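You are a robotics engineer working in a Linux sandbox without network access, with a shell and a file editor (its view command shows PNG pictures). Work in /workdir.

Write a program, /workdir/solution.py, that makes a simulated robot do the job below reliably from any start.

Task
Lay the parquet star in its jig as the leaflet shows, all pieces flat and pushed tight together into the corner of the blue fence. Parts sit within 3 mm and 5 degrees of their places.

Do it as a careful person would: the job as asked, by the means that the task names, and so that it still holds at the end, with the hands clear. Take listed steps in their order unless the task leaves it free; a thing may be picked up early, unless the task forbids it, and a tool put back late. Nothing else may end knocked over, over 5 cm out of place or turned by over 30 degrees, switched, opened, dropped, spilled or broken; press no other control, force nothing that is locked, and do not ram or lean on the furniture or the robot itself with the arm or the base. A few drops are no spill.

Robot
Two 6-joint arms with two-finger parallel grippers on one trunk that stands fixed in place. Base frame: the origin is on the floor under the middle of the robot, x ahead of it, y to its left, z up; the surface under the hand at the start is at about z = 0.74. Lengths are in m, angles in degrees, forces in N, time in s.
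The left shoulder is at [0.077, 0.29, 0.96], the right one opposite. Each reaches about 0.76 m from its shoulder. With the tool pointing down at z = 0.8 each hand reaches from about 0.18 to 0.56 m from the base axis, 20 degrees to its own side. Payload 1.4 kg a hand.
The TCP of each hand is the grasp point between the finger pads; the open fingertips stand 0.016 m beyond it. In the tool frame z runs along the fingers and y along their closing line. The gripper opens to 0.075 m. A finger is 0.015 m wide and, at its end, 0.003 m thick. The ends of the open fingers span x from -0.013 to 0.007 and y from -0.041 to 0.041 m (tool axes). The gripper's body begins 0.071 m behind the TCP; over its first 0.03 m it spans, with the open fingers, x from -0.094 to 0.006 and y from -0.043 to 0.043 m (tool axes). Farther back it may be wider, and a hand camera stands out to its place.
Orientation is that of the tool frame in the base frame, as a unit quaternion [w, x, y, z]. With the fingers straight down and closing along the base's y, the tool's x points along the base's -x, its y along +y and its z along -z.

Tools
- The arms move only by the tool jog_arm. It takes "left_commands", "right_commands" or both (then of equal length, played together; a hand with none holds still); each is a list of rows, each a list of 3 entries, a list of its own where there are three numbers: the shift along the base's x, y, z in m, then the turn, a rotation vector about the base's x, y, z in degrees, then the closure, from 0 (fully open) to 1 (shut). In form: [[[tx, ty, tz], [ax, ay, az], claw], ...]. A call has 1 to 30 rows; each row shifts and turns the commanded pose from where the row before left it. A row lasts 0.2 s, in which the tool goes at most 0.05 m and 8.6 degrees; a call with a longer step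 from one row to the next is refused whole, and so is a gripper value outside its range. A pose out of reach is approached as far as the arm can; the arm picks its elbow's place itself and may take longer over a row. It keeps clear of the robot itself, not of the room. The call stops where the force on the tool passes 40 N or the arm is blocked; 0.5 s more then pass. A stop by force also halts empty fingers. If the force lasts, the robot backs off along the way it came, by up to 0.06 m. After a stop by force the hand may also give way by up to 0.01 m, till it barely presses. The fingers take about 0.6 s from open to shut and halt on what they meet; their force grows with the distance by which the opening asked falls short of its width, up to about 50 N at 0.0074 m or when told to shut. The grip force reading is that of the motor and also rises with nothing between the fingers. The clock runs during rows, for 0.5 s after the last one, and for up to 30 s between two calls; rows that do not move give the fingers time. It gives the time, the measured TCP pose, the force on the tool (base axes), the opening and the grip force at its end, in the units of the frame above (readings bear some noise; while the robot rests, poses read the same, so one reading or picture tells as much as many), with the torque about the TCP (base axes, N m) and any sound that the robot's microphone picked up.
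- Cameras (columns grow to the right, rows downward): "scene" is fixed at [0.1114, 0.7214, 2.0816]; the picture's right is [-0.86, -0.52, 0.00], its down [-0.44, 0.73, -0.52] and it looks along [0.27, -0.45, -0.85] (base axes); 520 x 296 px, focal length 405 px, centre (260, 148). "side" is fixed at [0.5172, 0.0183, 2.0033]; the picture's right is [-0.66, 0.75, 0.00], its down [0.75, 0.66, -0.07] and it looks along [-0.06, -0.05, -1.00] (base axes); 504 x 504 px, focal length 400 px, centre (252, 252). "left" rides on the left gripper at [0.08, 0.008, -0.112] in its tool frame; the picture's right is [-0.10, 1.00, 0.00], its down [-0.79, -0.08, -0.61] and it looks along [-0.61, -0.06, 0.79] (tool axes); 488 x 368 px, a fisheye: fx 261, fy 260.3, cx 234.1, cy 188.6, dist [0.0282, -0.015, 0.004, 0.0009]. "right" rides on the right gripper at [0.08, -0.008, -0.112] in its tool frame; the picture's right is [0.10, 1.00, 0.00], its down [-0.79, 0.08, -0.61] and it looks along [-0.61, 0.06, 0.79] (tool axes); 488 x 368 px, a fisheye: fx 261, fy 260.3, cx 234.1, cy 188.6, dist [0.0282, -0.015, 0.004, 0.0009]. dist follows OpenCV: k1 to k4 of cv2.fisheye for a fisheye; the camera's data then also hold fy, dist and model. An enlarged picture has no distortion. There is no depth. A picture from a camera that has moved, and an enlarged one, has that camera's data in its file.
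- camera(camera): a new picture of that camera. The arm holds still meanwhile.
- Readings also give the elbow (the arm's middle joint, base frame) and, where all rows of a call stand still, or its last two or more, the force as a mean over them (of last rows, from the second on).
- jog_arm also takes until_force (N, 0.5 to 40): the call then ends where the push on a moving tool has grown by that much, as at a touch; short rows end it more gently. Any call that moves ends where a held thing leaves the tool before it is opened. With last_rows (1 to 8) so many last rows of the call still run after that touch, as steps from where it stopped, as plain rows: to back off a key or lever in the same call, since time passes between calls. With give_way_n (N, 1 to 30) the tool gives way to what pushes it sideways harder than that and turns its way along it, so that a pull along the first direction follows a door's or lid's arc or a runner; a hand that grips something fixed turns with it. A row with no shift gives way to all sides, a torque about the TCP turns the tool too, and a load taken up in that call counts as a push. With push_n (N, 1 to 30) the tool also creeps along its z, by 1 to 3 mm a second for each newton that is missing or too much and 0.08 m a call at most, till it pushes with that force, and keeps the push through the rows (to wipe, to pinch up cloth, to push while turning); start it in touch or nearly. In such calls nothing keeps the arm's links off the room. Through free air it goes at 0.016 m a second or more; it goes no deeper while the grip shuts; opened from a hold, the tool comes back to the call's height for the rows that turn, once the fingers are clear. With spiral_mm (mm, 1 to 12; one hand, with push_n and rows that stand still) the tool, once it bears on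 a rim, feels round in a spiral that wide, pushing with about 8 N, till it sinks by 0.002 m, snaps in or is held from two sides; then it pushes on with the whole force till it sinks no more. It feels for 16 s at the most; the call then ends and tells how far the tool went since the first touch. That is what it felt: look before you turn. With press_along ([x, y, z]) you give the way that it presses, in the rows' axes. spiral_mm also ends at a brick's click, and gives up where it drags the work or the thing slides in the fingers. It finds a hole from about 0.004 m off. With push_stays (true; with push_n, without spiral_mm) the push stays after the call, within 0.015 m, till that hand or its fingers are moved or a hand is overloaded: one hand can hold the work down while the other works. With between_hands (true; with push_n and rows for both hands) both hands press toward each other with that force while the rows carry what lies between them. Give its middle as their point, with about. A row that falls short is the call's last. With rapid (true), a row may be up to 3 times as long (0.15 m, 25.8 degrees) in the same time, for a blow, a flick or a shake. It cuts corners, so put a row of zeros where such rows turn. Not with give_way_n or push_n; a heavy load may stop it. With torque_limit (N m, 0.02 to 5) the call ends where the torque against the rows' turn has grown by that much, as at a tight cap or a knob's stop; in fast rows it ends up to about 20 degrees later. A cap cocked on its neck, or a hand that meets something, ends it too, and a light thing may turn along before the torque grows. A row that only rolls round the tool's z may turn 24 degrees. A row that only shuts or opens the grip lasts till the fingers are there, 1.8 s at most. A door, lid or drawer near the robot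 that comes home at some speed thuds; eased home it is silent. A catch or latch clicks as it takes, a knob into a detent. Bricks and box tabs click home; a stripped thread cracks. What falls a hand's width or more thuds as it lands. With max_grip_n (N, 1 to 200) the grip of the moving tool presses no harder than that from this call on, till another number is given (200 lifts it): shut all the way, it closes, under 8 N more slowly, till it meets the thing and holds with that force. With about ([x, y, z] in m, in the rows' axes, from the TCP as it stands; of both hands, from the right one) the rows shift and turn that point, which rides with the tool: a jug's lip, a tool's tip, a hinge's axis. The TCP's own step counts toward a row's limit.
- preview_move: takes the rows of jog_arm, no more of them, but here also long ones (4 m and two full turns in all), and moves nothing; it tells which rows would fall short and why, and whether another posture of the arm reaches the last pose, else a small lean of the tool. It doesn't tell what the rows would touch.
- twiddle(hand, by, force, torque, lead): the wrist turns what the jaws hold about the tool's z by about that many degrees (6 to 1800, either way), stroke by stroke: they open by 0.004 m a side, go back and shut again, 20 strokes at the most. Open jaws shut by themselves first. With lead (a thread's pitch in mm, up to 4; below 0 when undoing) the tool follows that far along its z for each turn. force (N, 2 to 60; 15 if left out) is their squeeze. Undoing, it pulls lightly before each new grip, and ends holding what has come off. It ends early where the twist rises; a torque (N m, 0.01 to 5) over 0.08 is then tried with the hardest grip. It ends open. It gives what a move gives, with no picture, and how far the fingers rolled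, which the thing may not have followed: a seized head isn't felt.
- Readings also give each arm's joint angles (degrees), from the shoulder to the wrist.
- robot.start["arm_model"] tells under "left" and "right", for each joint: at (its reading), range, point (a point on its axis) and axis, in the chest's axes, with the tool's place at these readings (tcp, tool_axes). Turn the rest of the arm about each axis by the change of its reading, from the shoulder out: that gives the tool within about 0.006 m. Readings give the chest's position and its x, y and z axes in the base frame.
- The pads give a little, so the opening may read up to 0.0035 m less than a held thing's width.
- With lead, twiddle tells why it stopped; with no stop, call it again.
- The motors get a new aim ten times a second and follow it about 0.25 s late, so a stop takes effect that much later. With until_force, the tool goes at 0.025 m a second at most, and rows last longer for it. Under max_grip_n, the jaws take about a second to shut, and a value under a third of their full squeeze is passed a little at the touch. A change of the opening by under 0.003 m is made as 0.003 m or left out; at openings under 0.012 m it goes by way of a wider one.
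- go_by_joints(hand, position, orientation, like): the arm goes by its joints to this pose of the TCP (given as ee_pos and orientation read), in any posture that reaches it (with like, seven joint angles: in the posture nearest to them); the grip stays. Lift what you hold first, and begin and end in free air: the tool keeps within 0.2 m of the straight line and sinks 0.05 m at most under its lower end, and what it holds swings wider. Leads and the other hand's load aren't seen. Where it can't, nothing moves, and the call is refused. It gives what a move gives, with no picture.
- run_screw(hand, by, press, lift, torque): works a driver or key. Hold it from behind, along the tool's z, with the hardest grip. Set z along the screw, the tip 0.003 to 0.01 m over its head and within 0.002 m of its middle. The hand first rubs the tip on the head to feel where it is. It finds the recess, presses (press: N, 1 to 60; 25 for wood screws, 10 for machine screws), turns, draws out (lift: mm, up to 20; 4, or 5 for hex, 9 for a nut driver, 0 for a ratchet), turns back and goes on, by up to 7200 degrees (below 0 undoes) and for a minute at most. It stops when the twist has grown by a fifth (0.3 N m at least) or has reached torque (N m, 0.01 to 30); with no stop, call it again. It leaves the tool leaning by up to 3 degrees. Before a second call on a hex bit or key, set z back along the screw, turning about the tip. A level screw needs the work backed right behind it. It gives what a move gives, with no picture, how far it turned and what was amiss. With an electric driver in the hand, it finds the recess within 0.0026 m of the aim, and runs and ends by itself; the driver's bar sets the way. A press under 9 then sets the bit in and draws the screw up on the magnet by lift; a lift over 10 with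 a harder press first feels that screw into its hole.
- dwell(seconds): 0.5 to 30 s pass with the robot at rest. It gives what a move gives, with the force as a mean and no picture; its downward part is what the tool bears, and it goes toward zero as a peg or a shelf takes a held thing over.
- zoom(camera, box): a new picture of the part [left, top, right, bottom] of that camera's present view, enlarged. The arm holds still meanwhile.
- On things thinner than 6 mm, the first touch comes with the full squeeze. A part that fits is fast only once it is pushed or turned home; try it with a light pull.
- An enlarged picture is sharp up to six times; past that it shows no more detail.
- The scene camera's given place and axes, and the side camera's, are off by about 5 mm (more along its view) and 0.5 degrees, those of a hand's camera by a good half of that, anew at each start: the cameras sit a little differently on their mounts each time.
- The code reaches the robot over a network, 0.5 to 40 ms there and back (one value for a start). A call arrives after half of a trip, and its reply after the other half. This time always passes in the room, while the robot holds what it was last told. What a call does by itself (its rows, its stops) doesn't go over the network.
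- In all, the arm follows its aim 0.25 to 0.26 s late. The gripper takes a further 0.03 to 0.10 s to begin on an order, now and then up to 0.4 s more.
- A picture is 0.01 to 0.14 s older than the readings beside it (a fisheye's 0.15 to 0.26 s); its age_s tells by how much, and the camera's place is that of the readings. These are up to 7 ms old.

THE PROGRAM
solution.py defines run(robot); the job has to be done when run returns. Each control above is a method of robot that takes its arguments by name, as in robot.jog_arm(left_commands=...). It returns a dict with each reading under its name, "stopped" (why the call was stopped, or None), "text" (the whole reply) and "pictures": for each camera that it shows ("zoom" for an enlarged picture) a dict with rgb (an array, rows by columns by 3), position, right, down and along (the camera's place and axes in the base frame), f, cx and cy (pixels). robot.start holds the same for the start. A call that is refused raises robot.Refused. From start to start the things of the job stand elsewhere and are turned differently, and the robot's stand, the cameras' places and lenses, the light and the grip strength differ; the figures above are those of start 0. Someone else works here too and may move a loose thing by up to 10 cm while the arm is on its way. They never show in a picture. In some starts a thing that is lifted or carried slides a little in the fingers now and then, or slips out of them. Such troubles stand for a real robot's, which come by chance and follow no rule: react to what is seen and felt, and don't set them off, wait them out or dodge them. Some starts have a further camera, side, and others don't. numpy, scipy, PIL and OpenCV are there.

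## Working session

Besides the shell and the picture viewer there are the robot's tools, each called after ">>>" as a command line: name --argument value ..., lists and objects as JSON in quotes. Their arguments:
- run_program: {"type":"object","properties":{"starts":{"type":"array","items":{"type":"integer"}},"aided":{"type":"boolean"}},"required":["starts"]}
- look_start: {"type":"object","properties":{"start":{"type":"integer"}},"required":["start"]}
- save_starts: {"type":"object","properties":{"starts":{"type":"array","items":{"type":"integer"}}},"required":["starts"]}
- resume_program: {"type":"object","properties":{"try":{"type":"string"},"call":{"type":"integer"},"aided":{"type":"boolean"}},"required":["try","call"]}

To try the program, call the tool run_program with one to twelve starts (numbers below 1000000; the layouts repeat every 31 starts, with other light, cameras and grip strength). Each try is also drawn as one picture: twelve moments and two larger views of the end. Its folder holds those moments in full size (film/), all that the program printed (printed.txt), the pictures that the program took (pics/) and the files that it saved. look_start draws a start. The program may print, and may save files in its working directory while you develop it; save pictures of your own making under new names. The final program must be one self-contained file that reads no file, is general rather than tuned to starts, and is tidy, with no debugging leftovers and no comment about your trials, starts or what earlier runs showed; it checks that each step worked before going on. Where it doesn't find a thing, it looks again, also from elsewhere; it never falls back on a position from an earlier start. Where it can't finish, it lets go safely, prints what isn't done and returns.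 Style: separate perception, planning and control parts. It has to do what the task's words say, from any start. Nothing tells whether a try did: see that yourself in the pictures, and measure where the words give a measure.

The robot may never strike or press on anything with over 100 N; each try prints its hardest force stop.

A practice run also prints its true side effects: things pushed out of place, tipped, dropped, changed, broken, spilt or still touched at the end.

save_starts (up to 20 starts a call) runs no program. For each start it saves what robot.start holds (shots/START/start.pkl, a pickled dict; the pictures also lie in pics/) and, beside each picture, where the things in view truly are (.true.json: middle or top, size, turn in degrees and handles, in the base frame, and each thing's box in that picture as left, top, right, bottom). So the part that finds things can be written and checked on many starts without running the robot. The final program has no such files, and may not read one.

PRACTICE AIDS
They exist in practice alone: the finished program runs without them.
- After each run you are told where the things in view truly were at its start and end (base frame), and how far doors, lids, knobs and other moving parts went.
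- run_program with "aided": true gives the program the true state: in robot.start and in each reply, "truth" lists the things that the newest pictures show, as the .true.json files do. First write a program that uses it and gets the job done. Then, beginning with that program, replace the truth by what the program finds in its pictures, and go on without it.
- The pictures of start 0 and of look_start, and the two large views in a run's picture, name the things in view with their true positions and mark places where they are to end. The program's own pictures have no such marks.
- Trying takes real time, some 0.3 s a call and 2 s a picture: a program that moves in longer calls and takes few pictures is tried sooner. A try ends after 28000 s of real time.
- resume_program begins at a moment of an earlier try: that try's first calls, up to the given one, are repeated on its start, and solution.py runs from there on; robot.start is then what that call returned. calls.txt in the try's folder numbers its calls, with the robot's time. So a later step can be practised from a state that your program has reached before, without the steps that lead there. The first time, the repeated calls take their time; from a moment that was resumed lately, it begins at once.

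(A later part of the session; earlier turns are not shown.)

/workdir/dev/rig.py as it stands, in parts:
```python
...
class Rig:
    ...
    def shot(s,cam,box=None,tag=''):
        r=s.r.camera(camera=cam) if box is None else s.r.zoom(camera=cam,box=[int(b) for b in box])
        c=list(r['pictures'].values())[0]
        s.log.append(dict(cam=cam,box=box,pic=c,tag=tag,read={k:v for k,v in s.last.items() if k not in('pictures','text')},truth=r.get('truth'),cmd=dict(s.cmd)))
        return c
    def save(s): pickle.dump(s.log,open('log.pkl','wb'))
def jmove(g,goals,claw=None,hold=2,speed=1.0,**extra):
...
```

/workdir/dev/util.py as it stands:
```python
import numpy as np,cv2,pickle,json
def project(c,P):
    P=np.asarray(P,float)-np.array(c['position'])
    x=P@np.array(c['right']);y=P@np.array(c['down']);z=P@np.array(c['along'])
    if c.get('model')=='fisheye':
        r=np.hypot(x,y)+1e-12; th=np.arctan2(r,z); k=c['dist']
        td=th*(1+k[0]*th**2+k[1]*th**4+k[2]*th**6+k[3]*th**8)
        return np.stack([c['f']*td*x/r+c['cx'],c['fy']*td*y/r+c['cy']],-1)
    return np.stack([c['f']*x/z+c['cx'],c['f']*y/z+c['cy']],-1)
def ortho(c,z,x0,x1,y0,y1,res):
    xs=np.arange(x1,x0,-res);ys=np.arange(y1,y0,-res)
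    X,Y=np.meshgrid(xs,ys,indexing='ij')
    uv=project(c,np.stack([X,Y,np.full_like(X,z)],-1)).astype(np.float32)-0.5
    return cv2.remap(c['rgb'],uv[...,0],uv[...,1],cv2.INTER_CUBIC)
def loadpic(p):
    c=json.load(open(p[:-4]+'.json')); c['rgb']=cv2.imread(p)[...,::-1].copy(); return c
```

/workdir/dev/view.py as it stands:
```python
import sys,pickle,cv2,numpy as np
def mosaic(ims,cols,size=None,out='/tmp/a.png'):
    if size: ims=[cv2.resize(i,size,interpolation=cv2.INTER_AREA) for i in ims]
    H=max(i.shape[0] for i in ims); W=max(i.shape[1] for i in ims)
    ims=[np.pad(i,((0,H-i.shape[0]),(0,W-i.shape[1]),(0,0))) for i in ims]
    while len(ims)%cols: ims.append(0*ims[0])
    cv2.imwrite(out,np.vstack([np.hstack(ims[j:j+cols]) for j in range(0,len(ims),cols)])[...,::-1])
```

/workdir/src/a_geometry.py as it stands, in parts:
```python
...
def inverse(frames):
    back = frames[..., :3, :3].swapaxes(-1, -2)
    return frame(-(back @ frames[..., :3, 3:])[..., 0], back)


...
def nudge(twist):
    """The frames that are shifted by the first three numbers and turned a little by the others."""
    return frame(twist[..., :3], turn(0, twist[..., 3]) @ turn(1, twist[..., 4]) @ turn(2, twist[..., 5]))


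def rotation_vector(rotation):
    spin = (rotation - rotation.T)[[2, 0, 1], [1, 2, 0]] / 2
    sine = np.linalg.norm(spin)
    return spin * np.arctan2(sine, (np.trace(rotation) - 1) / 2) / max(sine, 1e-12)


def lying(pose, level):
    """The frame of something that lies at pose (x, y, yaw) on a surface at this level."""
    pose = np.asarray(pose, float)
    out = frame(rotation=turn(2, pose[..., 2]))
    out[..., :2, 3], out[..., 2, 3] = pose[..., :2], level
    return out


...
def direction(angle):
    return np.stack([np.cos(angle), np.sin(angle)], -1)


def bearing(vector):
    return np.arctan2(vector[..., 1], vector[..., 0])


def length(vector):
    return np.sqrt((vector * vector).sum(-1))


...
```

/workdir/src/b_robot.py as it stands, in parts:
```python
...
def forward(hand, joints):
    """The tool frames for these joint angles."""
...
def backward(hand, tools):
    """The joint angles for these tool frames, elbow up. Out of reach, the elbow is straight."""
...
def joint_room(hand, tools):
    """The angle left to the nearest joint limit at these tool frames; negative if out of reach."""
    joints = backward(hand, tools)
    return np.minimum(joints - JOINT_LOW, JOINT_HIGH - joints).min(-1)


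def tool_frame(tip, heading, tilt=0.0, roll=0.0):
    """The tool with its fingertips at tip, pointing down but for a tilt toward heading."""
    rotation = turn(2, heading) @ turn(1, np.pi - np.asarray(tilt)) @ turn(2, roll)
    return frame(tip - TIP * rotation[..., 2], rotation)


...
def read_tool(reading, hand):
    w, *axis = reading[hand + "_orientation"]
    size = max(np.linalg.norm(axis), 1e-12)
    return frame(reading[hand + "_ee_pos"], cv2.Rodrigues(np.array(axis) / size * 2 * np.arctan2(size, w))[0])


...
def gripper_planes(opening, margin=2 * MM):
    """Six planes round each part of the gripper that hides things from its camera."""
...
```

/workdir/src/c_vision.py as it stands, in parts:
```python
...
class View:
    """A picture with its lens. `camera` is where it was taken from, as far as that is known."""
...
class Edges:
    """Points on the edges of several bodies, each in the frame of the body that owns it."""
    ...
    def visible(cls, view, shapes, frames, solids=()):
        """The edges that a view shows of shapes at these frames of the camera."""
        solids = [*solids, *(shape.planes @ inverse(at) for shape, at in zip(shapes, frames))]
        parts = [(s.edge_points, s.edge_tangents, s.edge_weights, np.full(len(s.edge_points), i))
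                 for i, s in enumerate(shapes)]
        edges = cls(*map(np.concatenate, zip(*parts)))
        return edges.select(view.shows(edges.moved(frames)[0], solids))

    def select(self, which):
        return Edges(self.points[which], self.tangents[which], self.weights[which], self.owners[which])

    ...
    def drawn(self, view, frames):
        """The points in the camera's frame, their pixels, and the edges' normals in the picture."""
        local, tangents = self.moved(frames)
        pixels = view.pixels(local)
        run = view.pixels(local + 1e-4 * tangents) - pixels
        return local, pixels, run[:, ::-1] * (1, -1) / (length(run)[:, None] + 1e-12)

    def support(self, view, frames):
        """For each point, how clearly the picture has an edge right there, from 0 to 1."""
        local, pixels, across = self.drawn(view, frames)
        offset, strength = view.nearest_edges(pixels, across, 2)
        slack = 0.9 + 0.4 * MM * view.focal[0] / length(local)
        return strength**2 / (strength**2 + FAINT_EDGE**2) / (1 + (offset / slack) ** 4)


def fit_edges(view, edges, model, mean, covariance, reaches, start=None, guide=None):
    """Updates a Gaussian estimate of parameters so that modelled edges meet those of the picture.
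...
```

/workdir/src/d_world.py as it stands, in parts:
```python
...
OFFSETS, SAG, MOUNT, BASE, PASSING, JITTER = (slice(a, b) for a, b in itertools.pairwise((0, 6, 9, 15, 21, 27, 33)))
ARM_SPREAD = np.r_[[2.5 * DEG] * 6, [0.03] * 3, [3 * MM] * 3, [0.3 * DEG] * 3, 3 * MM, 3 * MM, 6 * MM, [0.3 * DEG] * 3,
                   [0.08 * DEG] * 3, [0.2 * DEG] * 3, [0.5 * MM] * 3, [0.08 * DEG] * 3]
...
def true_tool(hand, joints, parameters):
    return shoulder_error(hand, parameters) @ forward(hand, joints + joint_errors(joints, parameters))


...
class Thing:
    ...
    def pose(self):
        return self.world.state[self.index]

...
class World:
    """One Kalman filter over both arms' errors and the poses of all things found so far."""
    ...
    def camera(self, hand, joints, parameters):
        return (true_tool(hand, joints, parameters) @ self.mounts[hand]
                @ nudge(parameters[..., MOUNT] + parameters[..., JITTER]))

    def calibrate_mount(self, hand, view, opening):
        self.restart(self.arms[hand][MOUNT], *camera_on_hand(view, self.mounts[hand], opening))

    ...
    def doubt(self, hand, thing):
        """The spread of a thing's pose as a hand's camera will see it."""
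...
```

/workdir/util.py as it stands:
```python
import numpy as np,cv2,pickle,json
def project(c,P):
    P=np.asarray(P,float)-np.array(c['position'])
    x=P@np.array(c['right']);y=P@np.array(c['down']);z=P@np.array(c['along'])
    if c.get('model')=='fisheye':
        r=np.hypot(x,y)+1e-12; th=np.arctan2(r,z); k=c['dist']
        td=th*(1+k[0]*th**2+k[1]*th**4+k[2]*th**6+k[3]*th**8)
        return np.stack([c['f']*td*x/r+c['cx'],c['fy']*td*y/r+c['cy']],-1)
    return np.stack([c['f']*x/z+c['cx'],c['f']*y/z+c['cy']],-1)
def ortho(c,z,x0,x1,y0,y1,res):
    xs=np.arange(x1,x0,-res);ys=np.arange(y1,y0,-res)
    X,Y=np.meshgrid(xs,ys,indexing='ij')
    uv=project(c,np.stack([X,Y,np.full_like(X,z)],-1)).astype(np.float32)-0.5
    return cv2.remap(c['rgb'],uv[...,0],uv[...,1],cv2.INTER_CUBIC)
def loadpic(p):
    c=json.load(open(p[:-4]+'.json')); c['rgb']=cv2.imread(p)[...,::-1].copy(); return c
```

View /tmp/a.png

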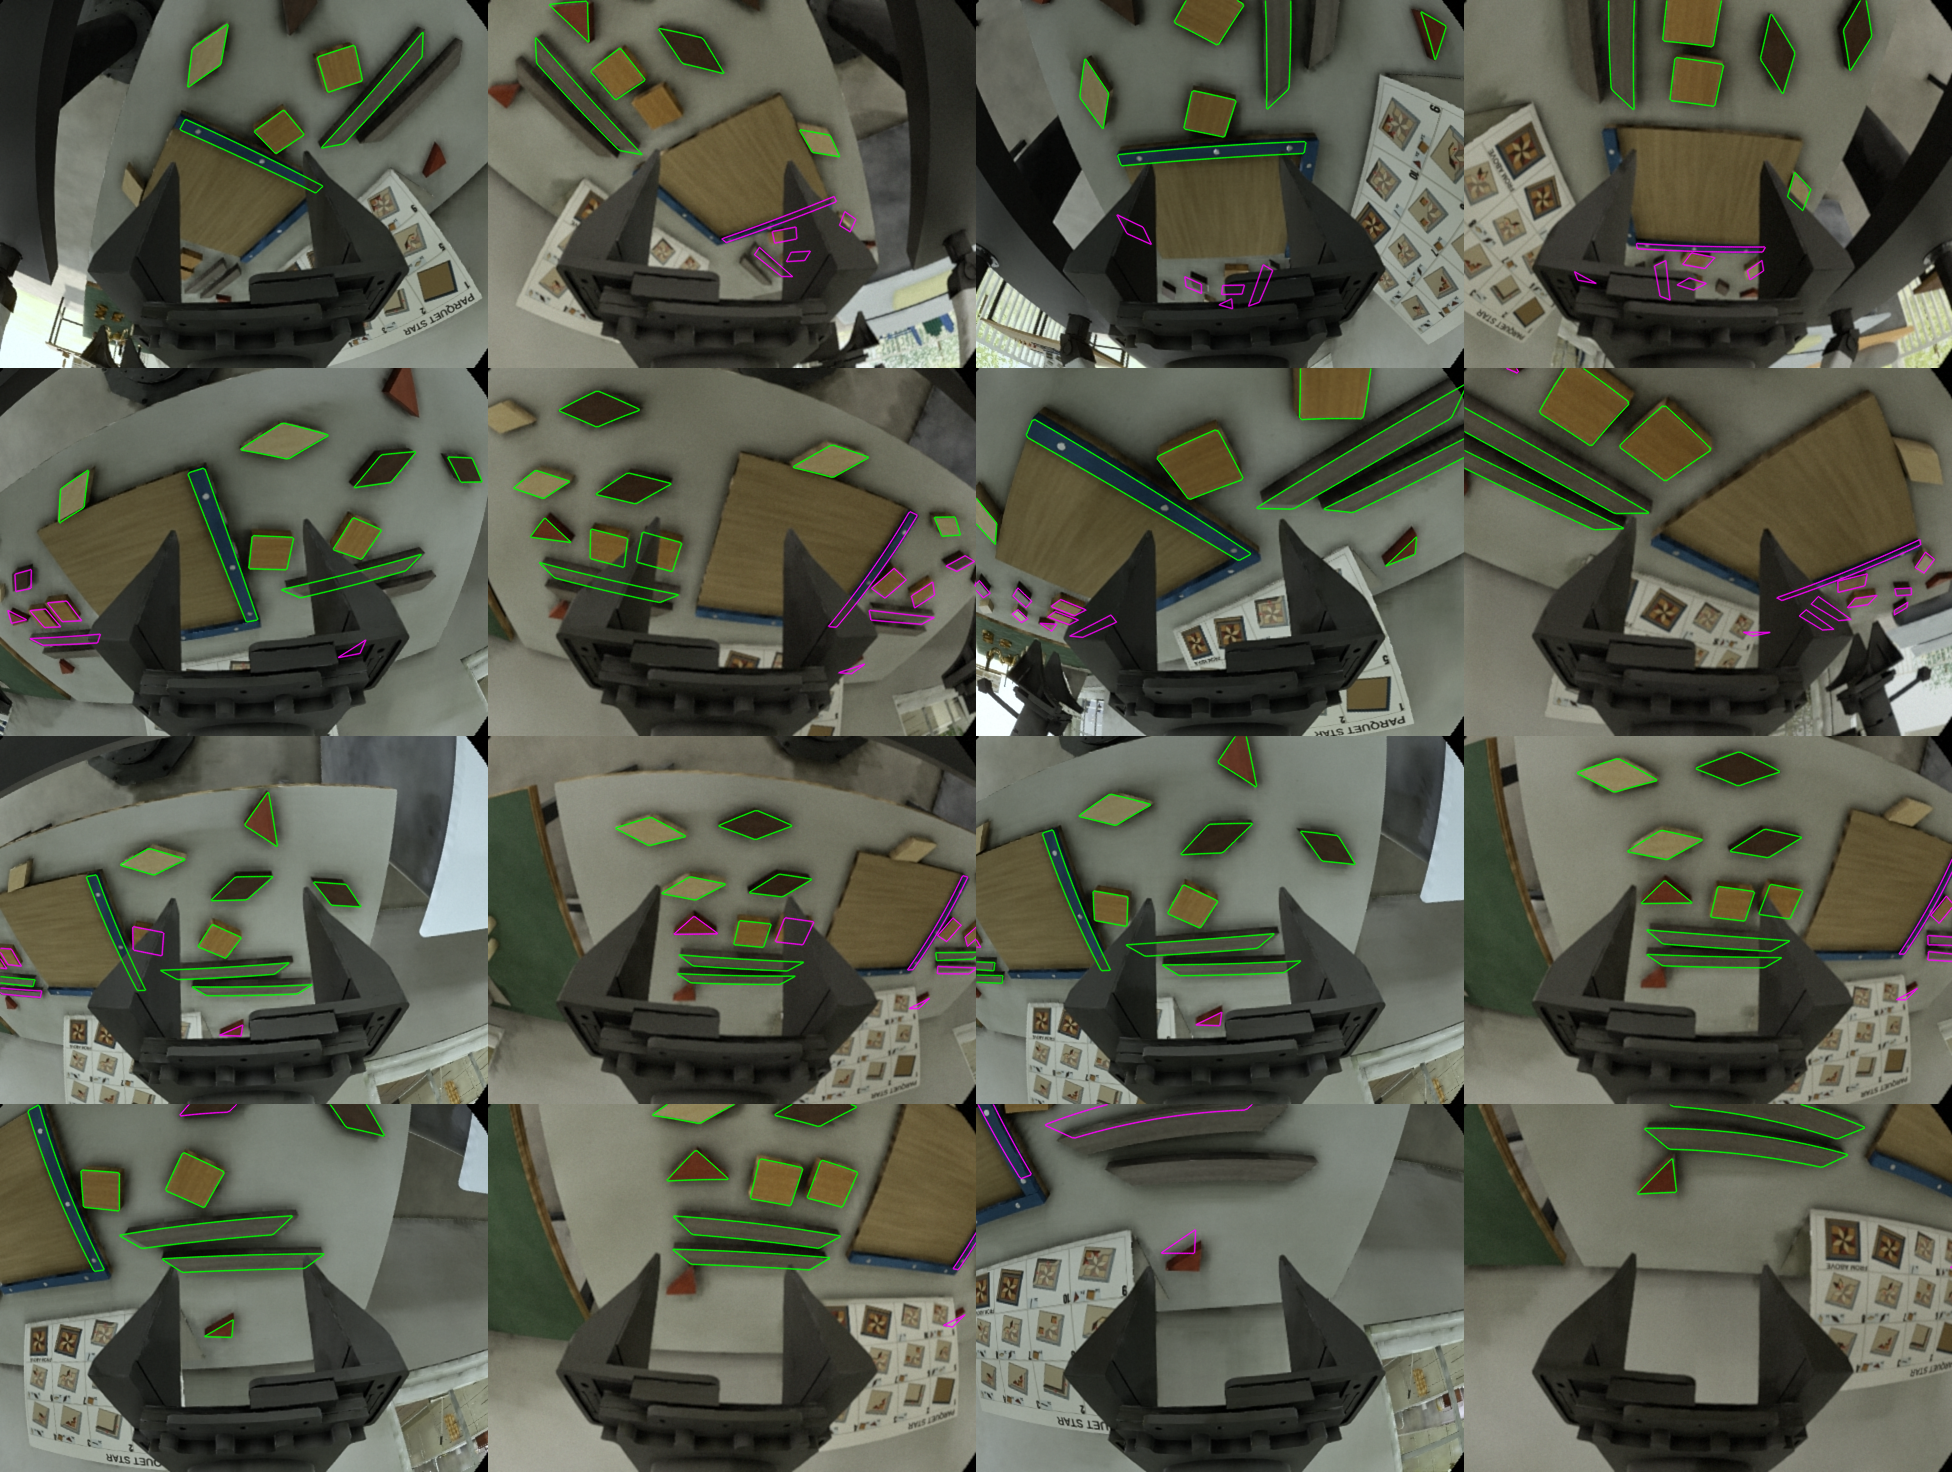

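```bash
cd /workdir/dev; cat > t16.py <<'EOF'
from t12 import *
np.set_printoptions(suppress=True,linewidth=200,precision=1)
for d in('012_start2','012_start4'):
  L=[l for l in pickle.load(open('/workdir/runs/%s/log.pkl'%d,'rb')) if l['tag']=='survey']
  for l in L:
    h=l['cam']; T=read_tool(l['read'],h); v=View(l['pic']); M=inverse(T)@v.reported
    print(h,backward(h,T)/DEG,'mount',M[:3,3]*1e3,'cmd err',(T[:3,3]-l['cmd'][h][0])*1e3,l['read'][h+'_contact_force'],l['pic']['age_s'])
EOF
python t16.py
```

```text
left [-13.3  -0.2 104.8  75.6  90.2 -13. ] mount [  79.     7.5 -111.6] cmd err [-0.7  2.5  0.2] [1.8, -0.3, 0.8] 0.211
right [-12.9  -0.3 104.9  75.1  90.2 -12.7] mount [  80.    -8.1 -110.5] cmd err [ 0.8 -1.  -0.4] [2.9, -0.1, 1.0] 0.209
left [ 13.6   8.8  94.   71.2  85.  -40.9] mount [  79.3    8.4 -111.2] cmd err [-0.2  2.   0.8] [2.1, 0.0, 1.1] 0.197
right [ 13.7   8.5  94.4  70.8  84.9 -40.7] mount [  80.4   -7.9 -110.7] cmd err [-1.  -1.1  0.3] [1.1, 0.1, 0.8] 0.196
left [ 12.   36.3  62.7  79.8  85.  -77.7] mount [  79.5    8.8 -111.1] cmd err [ 0.1 -0.2  0.5] [-5.5, 0.2, -2.5] 0.203
right [ 11.9  35.6  63.8  79.2  85.  -77.7] mount [  80.2   -7.8 -111. ] cmd err [-1.3 -1.   0.4] [-4.8, -0.7, -1.5] 0.201
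left [ -9.8  17.2  89.4  73.5  89.7 -10.5] mount [  79.2    7.8 -111.3] cmd err [ 0.9 -0.8 -0.4] [4.0, 1.3, 1.1] 0.202
right [ -9.8  16.7  89.9  73.1  89.8 -10.3] mount [  80.    -7.8 -110.8] cmd err [-0.1  0.7 -0.4] [4.5, -0.2, 1.6] 0.224
left [-8.1 35.9 60.5 75.5 88.9 -8.4] mount [  78.9    7.5 -111.2] cmd err [1.1 2.1 1.9] [-5.0, 0.5, -2.6] 0.187
right [-8.  35.5 61.2 75.4 89.1 -8.1] mount [  80.1   -8.1 -110.6] cmd err [-1.  -1.   1.8] [-5.6, -0.3, -1.9] 0.209
left [-6.9 58.4 22.2 75.5 87.4 -6.3] mount [  79.4    7.7 -111.4] cmd err [0.9 1.3 0.6] [-4.5, -0.3, -2.0] 0.207
right [-6.9 56.5 25.6 74.  87.6 -6.6] mount [  80.7   -8.  -110.8] cmd err [-1.6 -2.2  1.4] [-4.2, 1.2, -1.3] 0.206
left [ 13.   27.5  97.8  37.   81.3 -25.2] mount [  79.     8.4 -111.2] cmd err [-0.1  1.3 -0.4] [4.2, -0.6, -0.6] 0.212
right [ 13.   27.5  98.   36.8  81.4 -25.3] mount [  80.6   -7.7 -110.5] cmd err [ 0.  -1.1 -0.9] [2.9, 0.4, -0.7] 0.201
left [23.6 16.4 97.6 66.  89.6 13.3] mount [  78.9    7.7 -111.3] cmd err [ 0.3 -0.3 -1.6] [3.9, -1.7, -0.5] 0.187
right [23.5 16.3 97.5 66.  89.8 13.2] mount [  80.1   -7.9 -110.7] cmd err [ 1.1 -0.5 -0.7] [0.2, -0.6, 0.4] 0.209
left [-12.7  -0.6 105.3  75.   90.4 -12.4] mount [  80.4    8.4 -111.4] cmd err [-0.3  0.4 -0.7] [2.9, -0.8, 0.9] 0.246
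right [-12.8  -0.4 105.   75.1  90.3 -12.5] mount [  79.9   -7.8 -110.9] cmd err [ 0.7 -0.6 -0.2] [2.4, -1.0, 0.7] 0.225
left [ 13.7   9.1  93.9  71.2  84.8 -40.8] mount [  80.9    8.  -111.5] cmd err [-0.3  1.2 -0.4] [-3.3, 1.0, -1.4] 0.236
right [ 13.8   8.8  94.1  71.1  85.  -40.5] mount [  80.1   -8.2 -110.7] cmd err [-0.6 -1.2  0.5] [-2.9, -1.2, -1.3] 0.239
left [ 12.1  36.3  62.8  79.7  84.9 -77.6] mount [  80.7    7.6 -111.8] cmd err [-0.3 -1.1 -0.6] [1.2, -1.0, 0.4] 0.232
right [ 12.   35.7  63.8  78.9  85.1 -77.7] mount [  80.4   -8.2 -110.9] cmd err [-0.1 -0.4  0. ] [-4.9, 0.2, -1.2] 0.235
left [ -9.9  17.4  89.1  73.8  89.8 -10.2] mount [  80.6    8.7 -111.2] cmd err [ 0.6 -0.3  0.1] [2.2, 0.0, -0.5] 0.248
right [ -9.8  17.4  89.2  73.6  89.9 -10.4] mount [  79.9   -7.9 -110.9] cmd err [ 0.7  0.2 -0.6] [2.9, 1.0, 0.6] 0.25
left [-8.  35.6 61.2 75.2 89.1 -8.1] mount [  80.4    8.6 -111.5] cmd err [-0.3  1.4  1.2] [-4.6, -0.9, -2.0] 0.245
right [-8.1 35.4 61.4 75.  89.  -8.3] mount [  79.8   -7.7 -111. ] cmd err [ 0.  -2.1  1.6] [-5.1, 0.5, -1.4] 0.224
left [-6.8 60.  18.4 77.5 87.6 -6.6] mount [  80.7    8.8 -111.8] cmd err [1.4 1.2 3. ] [-0.4, 0.1, 1.2] 0.241
right [-6.9 57.2 25.  74.4 87.5 -6.3] mount [  80.3   -7.9 -110.9] cmd err [-1.5 -1.1 -2.3] [5.8, -1.4, 1.4] 0.22
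left [ 13.   27.5  98.   36.9  81.3 -25.4] mount [  80.9    8.5 -111.6] cmd err [-0.7  0.9 -1. ] [3.6, -0.1, -0.9] 0.24
right [ 13.   27.4  98.3  36.7  81.3 -25.3] mount [  80.2   -7.6 -111.1] cmd err [-1.4 -1.5 -1.5] [4.3, -0.1, 0.6] 0.233
left [23.7 16.3 97.4 66.3 89.9 13.4] mount [  80.6    8.5 -111.3] cmd err [ 0.3 -0.4 -0.1] [-0.6, 2.5, -2.2] 0.228
right [23.7 16.6 97.2 66.4 89.7 13.6] mount [  79.9   -8.  -110.8] cmd err [ 0.4  1.1 -0.9] [1.4, 0.4, -0.4] 0.23
```

```bash
cd /workdir/dev; cat > t17.py <<'EOF'
import sys; sys.path[:0]=['/workdir/src','/workdir/dev']
from d_world import *
import d_world
A=World.align
def align(self,hand,view,joints,matches):
    c0=view.camera.copy(); pre={t:(t.pose.copy(),self.doubt(hand,t)) for t in matches}
    A(self,hand,view,joints,matches)
    d=inverse(c0)@view.camera
    print('   cam moved',(d[:3,3]*1e3).round(1),(rotation_vector(d[:3,:3])/DEG).round(2))
    if self.pictures in(2,15): 
        for t,p in matches.items(): print('     ',t.shape.name,(p-pre[t][0])*[1e3,1e3,1/DEG],pre[t][1]*[1e3,1e3,1/DEG])
World.align=align
exec(open('t15.py').read())
EOF
python t17.py 012_start2 | cut -c1-150
```

```text
   cam moved [-2.9  2.6 -9.6] [ 2.17  0.04 -0.23]
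left 0.84 jig [597.33 121.12  -0.42] j0.54 m0.81 o0.82 o0.75 a0.82 | lost 
   cam moved [ 2.3 -3.3  4.9] [-1.56 -1.32  4.71]
      jig [-33.35 -21.35   3.07] [41.56 40.23  4.83]
right 0.63 jig [588.28 106.21  -1.72] m0.83 w0.67 o0.71 c0.83 a0.72 | lost 
   cam moved [ -0.1 -16.7  -2. ] [-0.87  1.89 -0.71]
left 0.47 jig [594.66 124.08  -0.18] j0.76 m0.83 o0.95 o0.97 a0.62 c0.65 | lost 
   cam moved [12.2 10.3 -8.6] [1.02 0.03 0.48]
right 0.52 jig [590.43 116.93  -1.83] m0.70 w0.81 o0.97 a0.70 w0.84 o0.84 | lost 
   cam moved [2.1 6.8 3.3] [ 0.67  0.29 -0.15]
left 0.52 jig [586.46 119.66  -1.01] j0.73 m0.87 o0.89 o0.75 a0.58 m0.79 w0.85 w0.84 | lost 
   cam moved [ 1.7 -8.  -3.8] [-0.92 -0.29 -0.49]
right 0.48 jig [586.86 119.12  -1.08] m0.76 m0.90 w0.76 o0.83 c0.78 a0.69 w0.86 o0.89 m0.80 | lost 
   cam moved [-0.1 -0.3 -0.9] [ 0.25 -0.12 -0.33]
left 0.44 jig [586.87 120.78  -0.92] j0.85 o0.85 o0.95 a0.70 c0.71 m0.85 a0.88 | lost 
   cam moved [-3.5 -0.9 -7.3] [ 0.27 -0.3  -0.78]
right 0.47 jig [586.95 120.69  -0.72] o0.92 a0.80 o0.82 a0.85 | lost m0.29
   cam moved [-0.4  2.4  2.3] [-0.03 -0.33 -0.06]
left 0.3 jig [586.44 120.46  -0.61] j0.64 m0.85 o0.79 a0.81 a0.57 w0.83 w0.89 a0.83 c0.74 | lost m0.29
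   cam moved [ 1.5 -2.1 -3.3] [-0.34  0.36 -0.34]
right 0.29 jig [586.12 120.02  -0.57] a0.46 m0.82 w0.72 o0.77 a0.81 w0.71 m0.77 a0.76 | lost 
   cam moved [-0.4  0.9  0.6] [-0.   -0.29 -0.08]
left 0.36 jig [585.98 120.16  -0.53] j0.68 m0.88 o0.80 o0.88 a0.80 a0.58 w0.73 w0.76 a0.84 a0.58 c0.96 | lost 
   cam moved [-0.9 -0.7 -0.7] [ 0.04  0.48 -0.18]
right 0.4 jig [586.09 119.97  -0.52] m0.78 w0.77 o0.77 c0.59 a0.78 w0.81 o0.82 m0.75 a0.83 | lost 
   cam moved [-0.3  0.2 -1.2] [0.04 0.18 0.01]
left 0.35 jig [586.11 119.98  -0.51] j0.71 o0.92 o0.86 a0.67 c0.71 w0.80 a0.82 | lost 
   cam moved [-1.5 -1.1 -2.3] [ 0.35  0.01 -0.12]
right 0.39 jig [586.14 120.    -0.47] m0.93 w0.86 o0.82 c0.59 a0.76 o0.78 a0.65 | lost 
   cam moved [ 0.  -2.5 -1.2] [ 0.88  0.02 -0.09]
      ash strip [8.16 0.16 0.  ] [2.26 2.21 0.31]
left 0.4 jig [586.17 120.03  -0.48]  | lost a0.36
   cam moved [ 0.3 -2.  -1.8] [ 0.72  0.2  -0.03]
right 0.4 jig [586.17 120.09  -0.46] a0.70 a0.61 c0.65 | lost a0.36
left [ 0.59 -1.1  -0.25  2.79  0.58  0.04  0.84  0.54  2.42] [-2.98 -1.24 -2.05] [ 5.78  3.17 -4.19]
right [-0.62  0.97  1.09 -2.52 -1.35  1.88  0.32  0.72  1.8 ] [-1.76  0.47 -1.55] [-4.96  9.76 14.77]
19 [[-4.0, 0.0], [-4.0, 10.0], [88.0, -215.0], [-4.0, 10.0], [-4.0, 9.0], [-3.0, -1.0], [-4.0, 10.0], [-3.0, -0.0], [-4.0, -0.0], [-4.0, -3.0], [-4.0,
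```

```bash
cd /workdir; cat > solution.py <<'EOF'
import sys,time,traceback; sys.path[:0]=['/workdir/dev','/workdir/src']
from rig import *
import b_robot as B
D=np.radians
def run(robot):
  g=Rig(robot); H=(('left',1),('right',-1)); rng=np.random.default_rng(1)
  def go(x,y,z,head,tilt,roll=0,twice=False):
        T={h:B.tool_frame(np.array([x,y*s,z]),D(head*s),D(tilt),D(roll*s)) for h,s in H}
        jmove(g,{h:B.backward(h,T[h]) for h in T})
        for h,s in H: g.shot(h,None,'survey')
        if twice:
            g.last=robot.dwell(seconds=2)
            for h,s in H: g.shot(h,None,'again')
  try:
    go(.28,.36,.96,0,0)
    go(.47,.16,.93,-25,5); go(.40,.15,.92,-10,0); go(.45,.14,.93,-50,10);go(.40,.33,.94,0,0); go(.52,.35,.93,0,12);go(.60,.36,.93,0,28,0,True)
    n=0
    while n<24:
        x,y,z=rng.uniform([.25,.17,.84],[.68,.55,.93]); az=np.degrees(np.arctan2(y-.3,x-.06)); r=np.hypot(x-.06,y-.3)
        head=az+rng.uniform(-30,30); tilt=rng.uniform(0,45); roll=rng.uniform(-90,90)*(rng.random()<.6)
        if x>.56 and y<.36: continue
        if B.joint_room('left',B.tool_frame(np.array([x,y,z]),D(head),D(tilt),D(roll)))<0: continue
        go(x,y,z,head,tilt,roll,n%3==0); n+=1
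  except Exception: print(traceback.format_exc()[-600:])
  g.save(); pickle.dump(robot.start,open('start.pkl','wb'))
EOF
```

```text
(no output)
```

>>> run_program --starts '[3,5]'

```text
start 3: the program ran to its end; ended at 146 s after 120 calls; force stops 0; side effects: none; picture: runs/014_start3/film.png
truly, at the start (base frame, m): maple diamond middle [0.354, 0.179, 0.749], turned -61.0 degrees; walnut diamond middle [0.332, -0.187, 0.749], turned -89.0 degrees; maple diamond middle [0.44, 0.185, 0.749], turned -92.0 degrees; walnut diamond middle [0.418, -0.242, 0.749], turned -65.0 degrees; maple diamond middle [0.388, -0.366, 0.749], turned -105.0 degrees; walnut diamond middle [0.334, 0.041, 0.749], turned 64.0 degrees; maple diamond middle [0.371, -0.475, 0.749], turned -7.0 degrees; walnut diamond middle [0.372, 0.328, 0.749], turned -171.0 degrees; oak square middle [0.515, 0.165, 0.749], turned -82.0 degrees; cherry triangle middle [0.368, 0.476, 0.749], turned 9.0 degrees; ash border strip middle [0.625, 0.276, 0.749], turned -89.0 degrees; oak square middle [0.511, -0.26, 0.749], turned -35.0 degrees; cherry triangle middle [0.484, -0.591, 0.749], turned -79.0 degrees; ash border strip middle [0.591, -0.363, 0.749], turned -92.0 degrees; oak square middle [0.516, 0.284, 0.749], turned -127.0 degrees; cherry triangle middle [0.468, 0.447, 0.749], turned -103.0 degrees
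truly, at the end (base frame, m): maple diamond middle [0.354, 0.179, 0.749], turned -61.0 degrees; walnut diamond middle [0.332, -0.187, 0.749], turned -89.0 degrees; maple diamond middle [0.44, 0.185, 0.749], turned -92.0 degrees; walnut diamond middle [0.418, -0.242, 0.749], turned -65.0 degrees; maple diamond middle [0.388, -0.366, 0.749], turned -105.0 degrees; walnut diamond middle [0.334, 0.041, 0.749], turned 64.0 degrees; maple diamond middle [0.371, -0.475, 0.749], turned -7.0 degrees; walnut diamond middle [0.372, 0.328, 0.749], turned -171.0 degrees; oak square middle [0.515, 0.165, 0.749], turned -82.0 degrees; cherry triangle middle [0.368, 0.476, 0.749], turned 9.0 degrees; ash border strip middle [0.625, 0.276, 0.749], turned -89.0 degrees; oak square middle [0.511, -0.26, 0.749], turned -35.0 degrees; cherry triangle middle [0.484, -0.591, 0.749], turned -79.0 degrees; ash border strip middle [0.591, -0.363, 0.749], turned -92.0 degrees; oak square middle [0.516, 0.284, 0.749], turned -127.0 degrees; cherry triangle middle [0.468, 0.447, 0.749], turned -103.0 degrees

start 5: the program ran to its end; ended at 144 s after 120 calls; force stops 0; side effects: none; picture: runs/014_start5/film.png
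truly, at the start (base frame, m): maple diamond middle [0.416, 0.21, 0.749], turned -92.0 degrees; walnut diamond middle [0.389, -0.393, 0.749], turned 56.0 degrees; maple diamond middle [0.496, 0.174, 0.749], turned -101.0 degrees; walnut diamond middle [0.462, -0.246, 0.749], turned 3.0 degrees; maple diamond middle [0.404, -0.536, 0.749], turned -96.0 degrees; walnut diamond middle [0.384, 0.406, 0.749], turned -61.0 degrees; maple diamond middle [0.485, -0.39, 0.749], turned -101.0 degrees; walnut diamond middle [0.503, 0.333, 0.749], turned -67.0 degrees; oak square middle [0.578, 0.214, 0.749], turned 78.0 degrees; cherry triangle middle [0.467, 0.482, 0.749], turned -86.0 degrees; ash border strip middle [0.658, 0.245, 0.749], turned -89.0 degrees; oak square middle [0.587, -0.264, 0.749], turned -83.0 degrees; cherry triangle middle [0.486, -0.537, 0.749], turned -99.0 degrees; ash border strip middle [0.665, -0.355, 0.749], turned -90.0 degrees; oak square middle [0.397, 0.071, 0.749], turned -93.0 degrees; cherry triangle middle [0.646, 0.451, 0.749], turned 45.0 degrees
truly, at the end (base frame, m): maple diamond middle [0.416, 0.21, 0.749], turned -92.0 degrees; walnut diamond middle [0.389, -0.393, 0.749], turned 56.0 degrees; maple diamond middle [0.496, 0.174, 0.749], turned -101.0 degrees; walnut diamond middle [0.462, -0.246, 0.749], turned 3.0 degrees; maple diamond middle [0.404, -0.536, 0.749], turned -96.0 degrees; walnut diamond middle [0.384, 0.406, 0.749], turned -61.0 degrees; maple diamond middle [0.485, -0.39, 0.749], turned -101.0 degrees; walnut diamond middle [0.503, 0.333, 0.749], turned -67.0 degrees; oak square middle [0.578, 0.214, 0.749], turned 78.0 degrees; cherry triangle middle [0.467, 0.482, 0.749], turned -86.0 degrees; ash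 border strip middle [0.658, 0.245, 0.749], turned -89.0 degrees; oak square middle [0.587, -0.264, 0.749], turned -83.0 degrees; cherry triangle middle [0.486, -0.537, 0.749], turned -99.0 degrees; ash border strip middle [0.665, -0.355, 0.749], turned -90.0 degrees; oak square middle [0.397, 0.071, 0.749], turned -93.0 degrees; cherry triangle middle [0.646, 0.451, 0.749], turned 45.0 degrees
```

```bash
cd /workdir/dev; cat > t18.py <<'EOF'
import sys; sys.path[:0]=['/workdir/src','/workdir/dev']
from d_world import *
import pickle,time
for d in sys.argv[1:]:
  i=int(d.split('start')[1])%31; L=pickle.load(open('/workdir/runs/%s/log.pkl'%d,'rb')); st=pickle.load(open('/workdir/runs/%s/start.pkl'%d,'rb'))
  J,P=pickle.load(open('/workdir/dev/layouts.pkl','rb'))[i]; SH={s.name:s for s in PIECE_SHAPES}
  P=P[:16]+[p for p in P[16:] if 'ash' not in p[0] or i==5]
  shapes=[JIG]+[SH[n] for n,p in P]; F=np.array([lying(J*[1,1,0],TABLE)]+[lying(p,TABLE) for n,p in P]); W=World(st); out=[]
  for l in L:
    h=l['cam']; v=View(l['pic']); T=read_tool(l['read'],h)
    if not W.state[W.arms[h]][MOUNT].any(): W.calibrate_mount(h,v,.075)
    m=W.mounts[h]@nudge(W.state[W.arms[h]][MOUNT]); v.blockers=gripper_planes(.075)@m
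    near=[o for o in out if o['h']==h and o['sup']>.6]
    C0=T@m
    if near:
        o=min(near,key=lambda o:length(o['q']-backward(h,T))); C0=forward(h,backward(h,T)+backward(h,o['tool'])-o['q'])@m
    model=lambda x:inverse(C0@nudge(x))[...,None,:,:]@F
    E=Edges.visible(v,shapes,model(np.zeros(6))); E=E.select(np.arange(len(E.points))%3==0)
    if len(E.points)<30: continue
    gx=cv2.Sobel(v.colours,cv2.CV_32F,1,0)/4; gy=cv2.Sobel(v.colours,cv2.CV_32F,0,1)/4
    xx,xy,yy=(gx*gx).sum(2),(gx*gy).sum(2),(gy*gy).sum(2); mm=xx+yy+.15**2; G=cv2.GaussianBlur(np.dstack([(xx-yy)/mm,2*xy/mm]),(0,0),1.8)
    r=20 if near else 36; g=np.arange(-r,r,2.); sh=np.stack(np.meshgrid(g,g),-1).reshape(-1,2); best=(-9,)
    for roll in np.arange(-2,2.1,1)*DEG*(1 if near else 2.5):
        _,px,n=E.drawn(v,model(np.r_[0,0,0,0,0,roll])); w=direction(2*bearing(n))
        sc=(cv2.remap(G,(px[:,None]+sh).astype(np.float32),None,cv2.INTER_LINEAR)*w[:,None]).sum((0,2)); j=sc.argmax()
        if sc[j]>best[0]: best=(sc[j],np.r_[0,0,0,sh[j,1]/261,-sh[j,0]/261,roll])
    x=best[1]
    for re in((8,6,5),(4,3,2)):
        E=Edges.visible(v,shapes,model(x)); x,C=fit_edges(v,E,model,np.zeros(6),np.diag([.03]*3+[.1]*3)**2,re,x)
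    out.append(dict(h=h,tag=l['tag'],q=backward(h,T),tool=C0@nudge(x)@inverse(m),cov=C,sup=E.support(v,model(x)).mean(),n=len(E.points),m=m,F=l['read'][h+'_contact_force']))
  pickle.dump(out,open('/tmp/cal_%s.pkl'%d,'wb')); print(d,np.round([o['sup'] for o in out],2))
EOF
python t18.py 014_start3 014_start5
cat > t19.py <<'EOF'
import sys; sys.path[:0]=['/workdir/src','/workdir/dev']
from d_world import *
import pickle
from scipy.optimize import least_squares
np.set_printoptions(suppress=True,linewidth=200,precision=2)
U=np.r_[[1e3]*3,[1/DEG]*3]
for d in sys.argv[1:]:
  out=pickle.load(open('/tmp/cal_%s.pkl'%d,'rb'))
  for h in HANDS:
    A=[o for o in out if o['h']==h]
    print('again',np.array([np.r_[(b['tool']-a['tool'])[:3,3],rotation_vector(b['tool'][:3,:3]@a['tool'][:3,:3].T)]*U for a,b in zip(A,A[1:]) if b['tag']=='again' and min(a['sup'],b['sup'])>.6]).__abs__().max(0))
    O=[o for o in A if o['sup']>.6 and o['tag']=='survey']; Q=np.array([o['q'] for o in O]); m=O[0]['m']
    def err(k):
        k=np.r_[k,np.zeros(12)]; C=true_tool(h,Q,k)@m@nudge(k[MOUNT]); D=inverse(C)@np.array([o['tool']@m for o in O])
        return np.array([np.r_[x[:3,3],rotation_vector(x[:3,:3])] for x in D])
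    sg=ARM_SPREAD[:21].copy(); sg[MOUNT]=[.0007]*3+[.004]*3
    Wt=[np.linalg.cholesky(np.linalg.inv(o['cov']+np.diag([.0007]*3+[.002]*3)**2)).T for o in O]
    k=least_squares(lambda z:np.r_[np.concatenate([w@e for w,e in zip(Wt,err(z*sg))]),z],np.zeros(21),loss='soft_l1').x*sg
    print(d,h,len(O),(err(k)*U).std(0),'off',k[:6]/DEG,'sag',k[6:9],'mount',k[9:15]*U,'base',k[15:21]*U)
    if h=='left':
      for o,e in zip(O,err(k)): print((o['q']/DEG).round(0),e*U,'dq',(backward(h,o['tool'])-o['q'])/DEG,round(o['sup'],2),o['n'])
EOF
python t19.py 014_start3 014_start5 | cut -c1-230 | head -42
```

```text
014_start3 [0.79 0.83 0.74 0.74 0.78 0.8  0.73 0.75 0.8  0.75 0.83 0.73 0.75 0.63
 0.76 0.65 0.81 0.81 0.87 0.79 0.85 0.81 0.83 0.78 0.83 0.77 0.85 0.78
 0.83 0.78 0.75 0.72 0.86 0.79 0.77 0.78 0.81 0.77 0.81 0.76 0.84 0.77
 0.8  0.81 0.82 0.76 0.83 0.76 0.85 0.77 0.77 0.76 0.75 0.73 0.82 0.82
 0.83 0.72 0.82 0.8  0.82 0.79 0.9  0.81 0.75 0.78 0.86 0.76 0.87 0.77
 0.89 0.76 0.8  0.78]
014_start5 [0.68 0.74 0.71 0.73 0.65 0.74 0.74 0.7  0.71 0.77 0.73 0.73 0.78 0.75
 0.81 0.74 0.79 0.83 0.8  0.83 0.74 0.81 0.75 0.79 0.76 0.78 0.77 0.77
 0.73 0.75 0.73 0.73 0.81 0.82 0.8  0.82 0.8  0.79 0.69 0.74 0.71 0.75
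 0.71 0.75 0.73 0.77 0.74 0.84 0.7  0.74 0.7  0.74 0.81 0.81 0.71 0.78
 0.82 0.81 0.81 0.8  0.75 0.79 0.82 0.8  0.84 0.77 0.85 0.75 0.72 0.82
 0.73 0.76 0.72 0.75 0.71 0.74 0.74 0.73 0.72 0.7 ]
again [1.43 0.88 2.1  0.41 0.19 0.08]
014_start3 left 28 [1.21 2.06 2.56 0.27 0.3  0.28] off [ 0.08 -1.33  0.79 -2.53  0.97  0.01] sag [ 0.01 -0.01  0.05] mount [-0.04  0.25 -2.81 -0.02 -0.03 -0.01] base [-8.85 -1.46 -0.39 -0.11 -0.05 -0.  ]
[-13.   0. 106.  74.  90. -14.] [ 1.58  0.77 -0.57  0.1   0.03 -0.16] dq [-0.61 -3.14  1.99 -1.72  0.74 -0.54] 0.79 880
[19. 45. 49. 81. 89. -6.] [ 0.34 -0.2  -0.54 -0.02  0.08  0.02] dq [ 0.51 -4.16  5.91 -4.45  0.98  0.47] 0.74 1356
[22. 33. 73. 75. 90. 12.] [ 0.76 -0.86  0.78 -0.05 -0.05  0.09] dq [ 0.68 -3.25  4.05 -3.65  0.91  0.5 ] 0.78 1451
[ 23.  34.  67.  70.  86. -26.] [-0.62 -0.77 -0.42 -0.07  0.24  0.06] dq [ 0.58 -3.65  4.65 -3.9   1.12  0.62] 0.73 1043
[-4. 25. 79. 75. 90. -4.] [ 0.48 -0.56  1.03 -0.06 -0.38  0.07] dq [ 0.12 -3.32  3.84 -3.34  0.56 -0.25] 0.8 1016
[-6. 44. 50. 74. 89. -6.] [ 0.44  0.56  0.55  0.12 -0.37  0.22] dq [ 0.13 -4.03  5.89 -4.29  0.71 -0.33] 0.83 571
[-7. 47. 48. 57. 87. -6.] [-0.55 -0.13  0.55 -0.04 -0.35  0.19] dq [ 0.2  -4.61  7.27 -5.11  0.73 -0.21] 0.75 222
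[-11.  16. 117.  25.  96.  15.] [ 0.26 -0.21  1.4   0.08  0.08 -0.12] dq [-0.02 -2.97  3.16 -2.82  0.77  0.1 ] 0.87 438
[ -7.  16. 111.  43.  89.  -5.] [ 0.21 -0.53  0.61 -0.11  0.03  0.08] dq [ 0.05 -3.3   3.35 -2.98  0.87 -0.05] 0.85 832
[ -3.  -8. 123.  37. 107.  22.] [ 0.16  0.35  0.63  0.12 -0.23 -0.05] dq [ 0.4  -3.51  2.34 -1.55  0.77  0.25] 0.83 557
[-46.   5. 120.  31.  78. -23.] [-0.75  1.39 -4.15 -0.08  0.34  0.24] dq [-1.34 -4.04  2.9  -1.57  0.49 -1.16] 0.85 390
[  8.  24.  89.  44.  92. -41.] [ 0.17 -0.86 -0.11 -0.14  0.1  -0.14] dq [ 0.15 -3.31  3.7  -3.1   0.77  0.27] 0.83 853
[-22.  44.  69.  39.  81. -16.] [ 2.9   1.87  1.18  0.2  -0.76  0.06] dq [-0.43 -2.74  3.57 -2.77  0.13 -0.96] 0.86 152
[-12. -19. 131.  40.  87.  -5.] [-0.33  0.33 -0.75 -0.04  0.18 -0.08] dq [-0.22 -4.25  2.12 -0.86  0.76 -0.04] 0.77 997
[ -6.  -2. 136.  28.  85. -14.] [ 0.32 -0.36  0.09 -0.15  0.2  -0.06] dq [-0.12 -3.89  2.83 -2.    0.81  0.03] 0.81 962
[-23.   1. 126.  15.  87.  -4.] [ 0.12  3.3  -1.41  0.33 -0.03  0.14] dq [-0.37 -3.82  2.36 -0.88  0.66 -0.4 ] 0.84 295
[-17.  14. 114.  42.  94.  69.] [-0.44 -0.42  0.43  0.01  0.01  0.15] dq [ 0.19 -2.92  2.75 -2.54  0.92  0.02] 0.8 331
[-29.  10. 107.  47.  83. -22.] [-0.62  0.38 -0.36 -0.02 -0.    0.08] dq [-0.54 -3.36  2.94 -2.3   0.65 -0.62] 0.82 745
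[-14.  21.  91.  52.  93.  21.] [-0.19  0.3   0.98  0.17  0.01 -0.03] dq [-0.02 -3.04  3.28 -2.8   0.74 -0.02] 0.85 392
[ 12.  -6. 132.  40.  87. -11.] [ 1.06  0.78 -0.04  0.18  0.03 -0.05] dq [ 0.52 -3.5   2.09 -1.41  1.01  0.5 ] 0.77 1327
[ -9. -23. 149.  32.  84. -67.] [-0.93  1.66 -0.27  0.15  0.16 -0.12] dq [-0.09 -4.74  1.81 -0.05  0.92  0.08] 0.82 748
[-7. 56. 47. 61. 98. 27.] [ 1.24 -3.33 -1.61 -0.71 -0.26 -0.17] dq [ 0.26 -6.39 11.05 -7.89  0.87  0.05] 0.83 155
[-24.   3. 127.  40.  90. -59.] [-3.66  2.61  0.69  0.31  0.48  0.49] dq [ 0.25 -4.08  3.34 -2.59  1.43  0.08] 0.82 179
[-46.   5. 115.  32.  84.  10.] [ -1.43   7.49 -11.93  -0.22   0.63   1.07] dq [-0.53 -5.65  2.46  0.43  1.7  -0.92] 0.9 127
[ 21.  34.  77.  57.  96. -13.] [ 0.06  0.84 -0.28  0.15  0.08 -0.05] dq [ 0.66 -3.02  3.5  -2.95  1.07  0.7 ] 0.75 1072
[-42.   0. 146.  -9.  79. -12.] [-2.69  1.24 -4.22 -0.14  0.71  0.32] dq [-0.92 -4.87  3.79 -1.79  0.81 -0.37] 0.86 264
[-30.  22. 103.  21.  81.  71.] [ 0.67  5.85  1.21  1.02 -0.02 -0.71] dq [-1.23 -2.83  3.08 -2.61 -1.01 -0.46] 0.89 132
[-11.  10. 122.  24.  82. -17.] [ 0.55 -0.43 -0.04 -0.01 -0.02 -0.03] dq [-0.26 -3.37  3.17 -2.48  0.64 -0.25] 0.8 860
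again [1.88 1.04 0.85 0.3  0.67 0.08]
014_start3 right 31 [1.92 1.72 2.06 0.45 0.43 0.22] off [-0.04 -0.93  0.54  3.09 -0.32 -1.66] sag [ 0.01 -0.01  0.07] mount [-0.25 -0.03 -1.87  0.02  0.    0.07] base [13.97  0.86 -3.71 -0.36 -0.11 -0.  ]
again [1.15 1.37 2.28 0.29 0.34 0.72]
014_start5 left 31 [3.43 2.63 2.22 0.45 0.65 0.36] off [ 0.71 -0.04 -0.07 -0.11  2.5   1.91] sag [0.01 0.01 0.04] mount [-0.09  0.35 -3.95 -0.08 -0.09 -0.05] base [ 0.31 -1.54  1.61 -0.19 -0.16 -0.01]
[-13.  -0. 106.  74.  90. -13.] [ 2.57  1.16 -1.91  0.14 -0.05 -0.32] dq [ 0.15 -0.27 -1.19  1.67  1.98  1.56] 0.68 647
[19. 44. 50. 81. 89. -6.] [ 1.58 -1.17 -0.27 -0.17  0.08  0.05] dq [ 0.6  -0.65  0.41  0.21  2.31  1.79] 0.71 1324
[22. 33. 73. 75. 90. 12.] [ 2.57  0.4   0.27  0.11 -0.02 -0.13] dq [ 0.53 -0.25 -0.49  0.86  2.2   1.79] 0.65 1178
[ 23.  34.  66.  70.  86. -27.] [-1.09 -3.09  0.6  -0.36  0.6  -0.04] dq [ 0.61 -1.07  1.38 -0.66  2.46  2.22] 0.74 901
[-4. 25. 79. 76. 90. -5.] [ 1.14  0.4   1.43 -0.08 -0.53  0.24] dq [ 0.82 -0.12 -0.51  0.7   1.9   1.48] 0.71 847
[-6. 44. 51. 73. 89. -6.] [-2.11  0.2  -0.2   0.06 -0.    0.23] dq [ 1.14 -0.61  0.53  0.42  2.42  2.16] 0.73 842
[-7. 47. 49. 57. 87. -6.] [-4.01 -1.52 -2.19 -0.43  0.52  0.14] dq [ 1.2  -2.47  4.17 -1.77  2.85  2.62] 0.78 502
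[-29.  45.  67.  56.  96.  26.] [-2.87 -4.83 -1.15 -0.91  0.1   0.18] dq [ 1.64 -1.76  3.16 -1.68  2.92  2.64] 0.79 129
```

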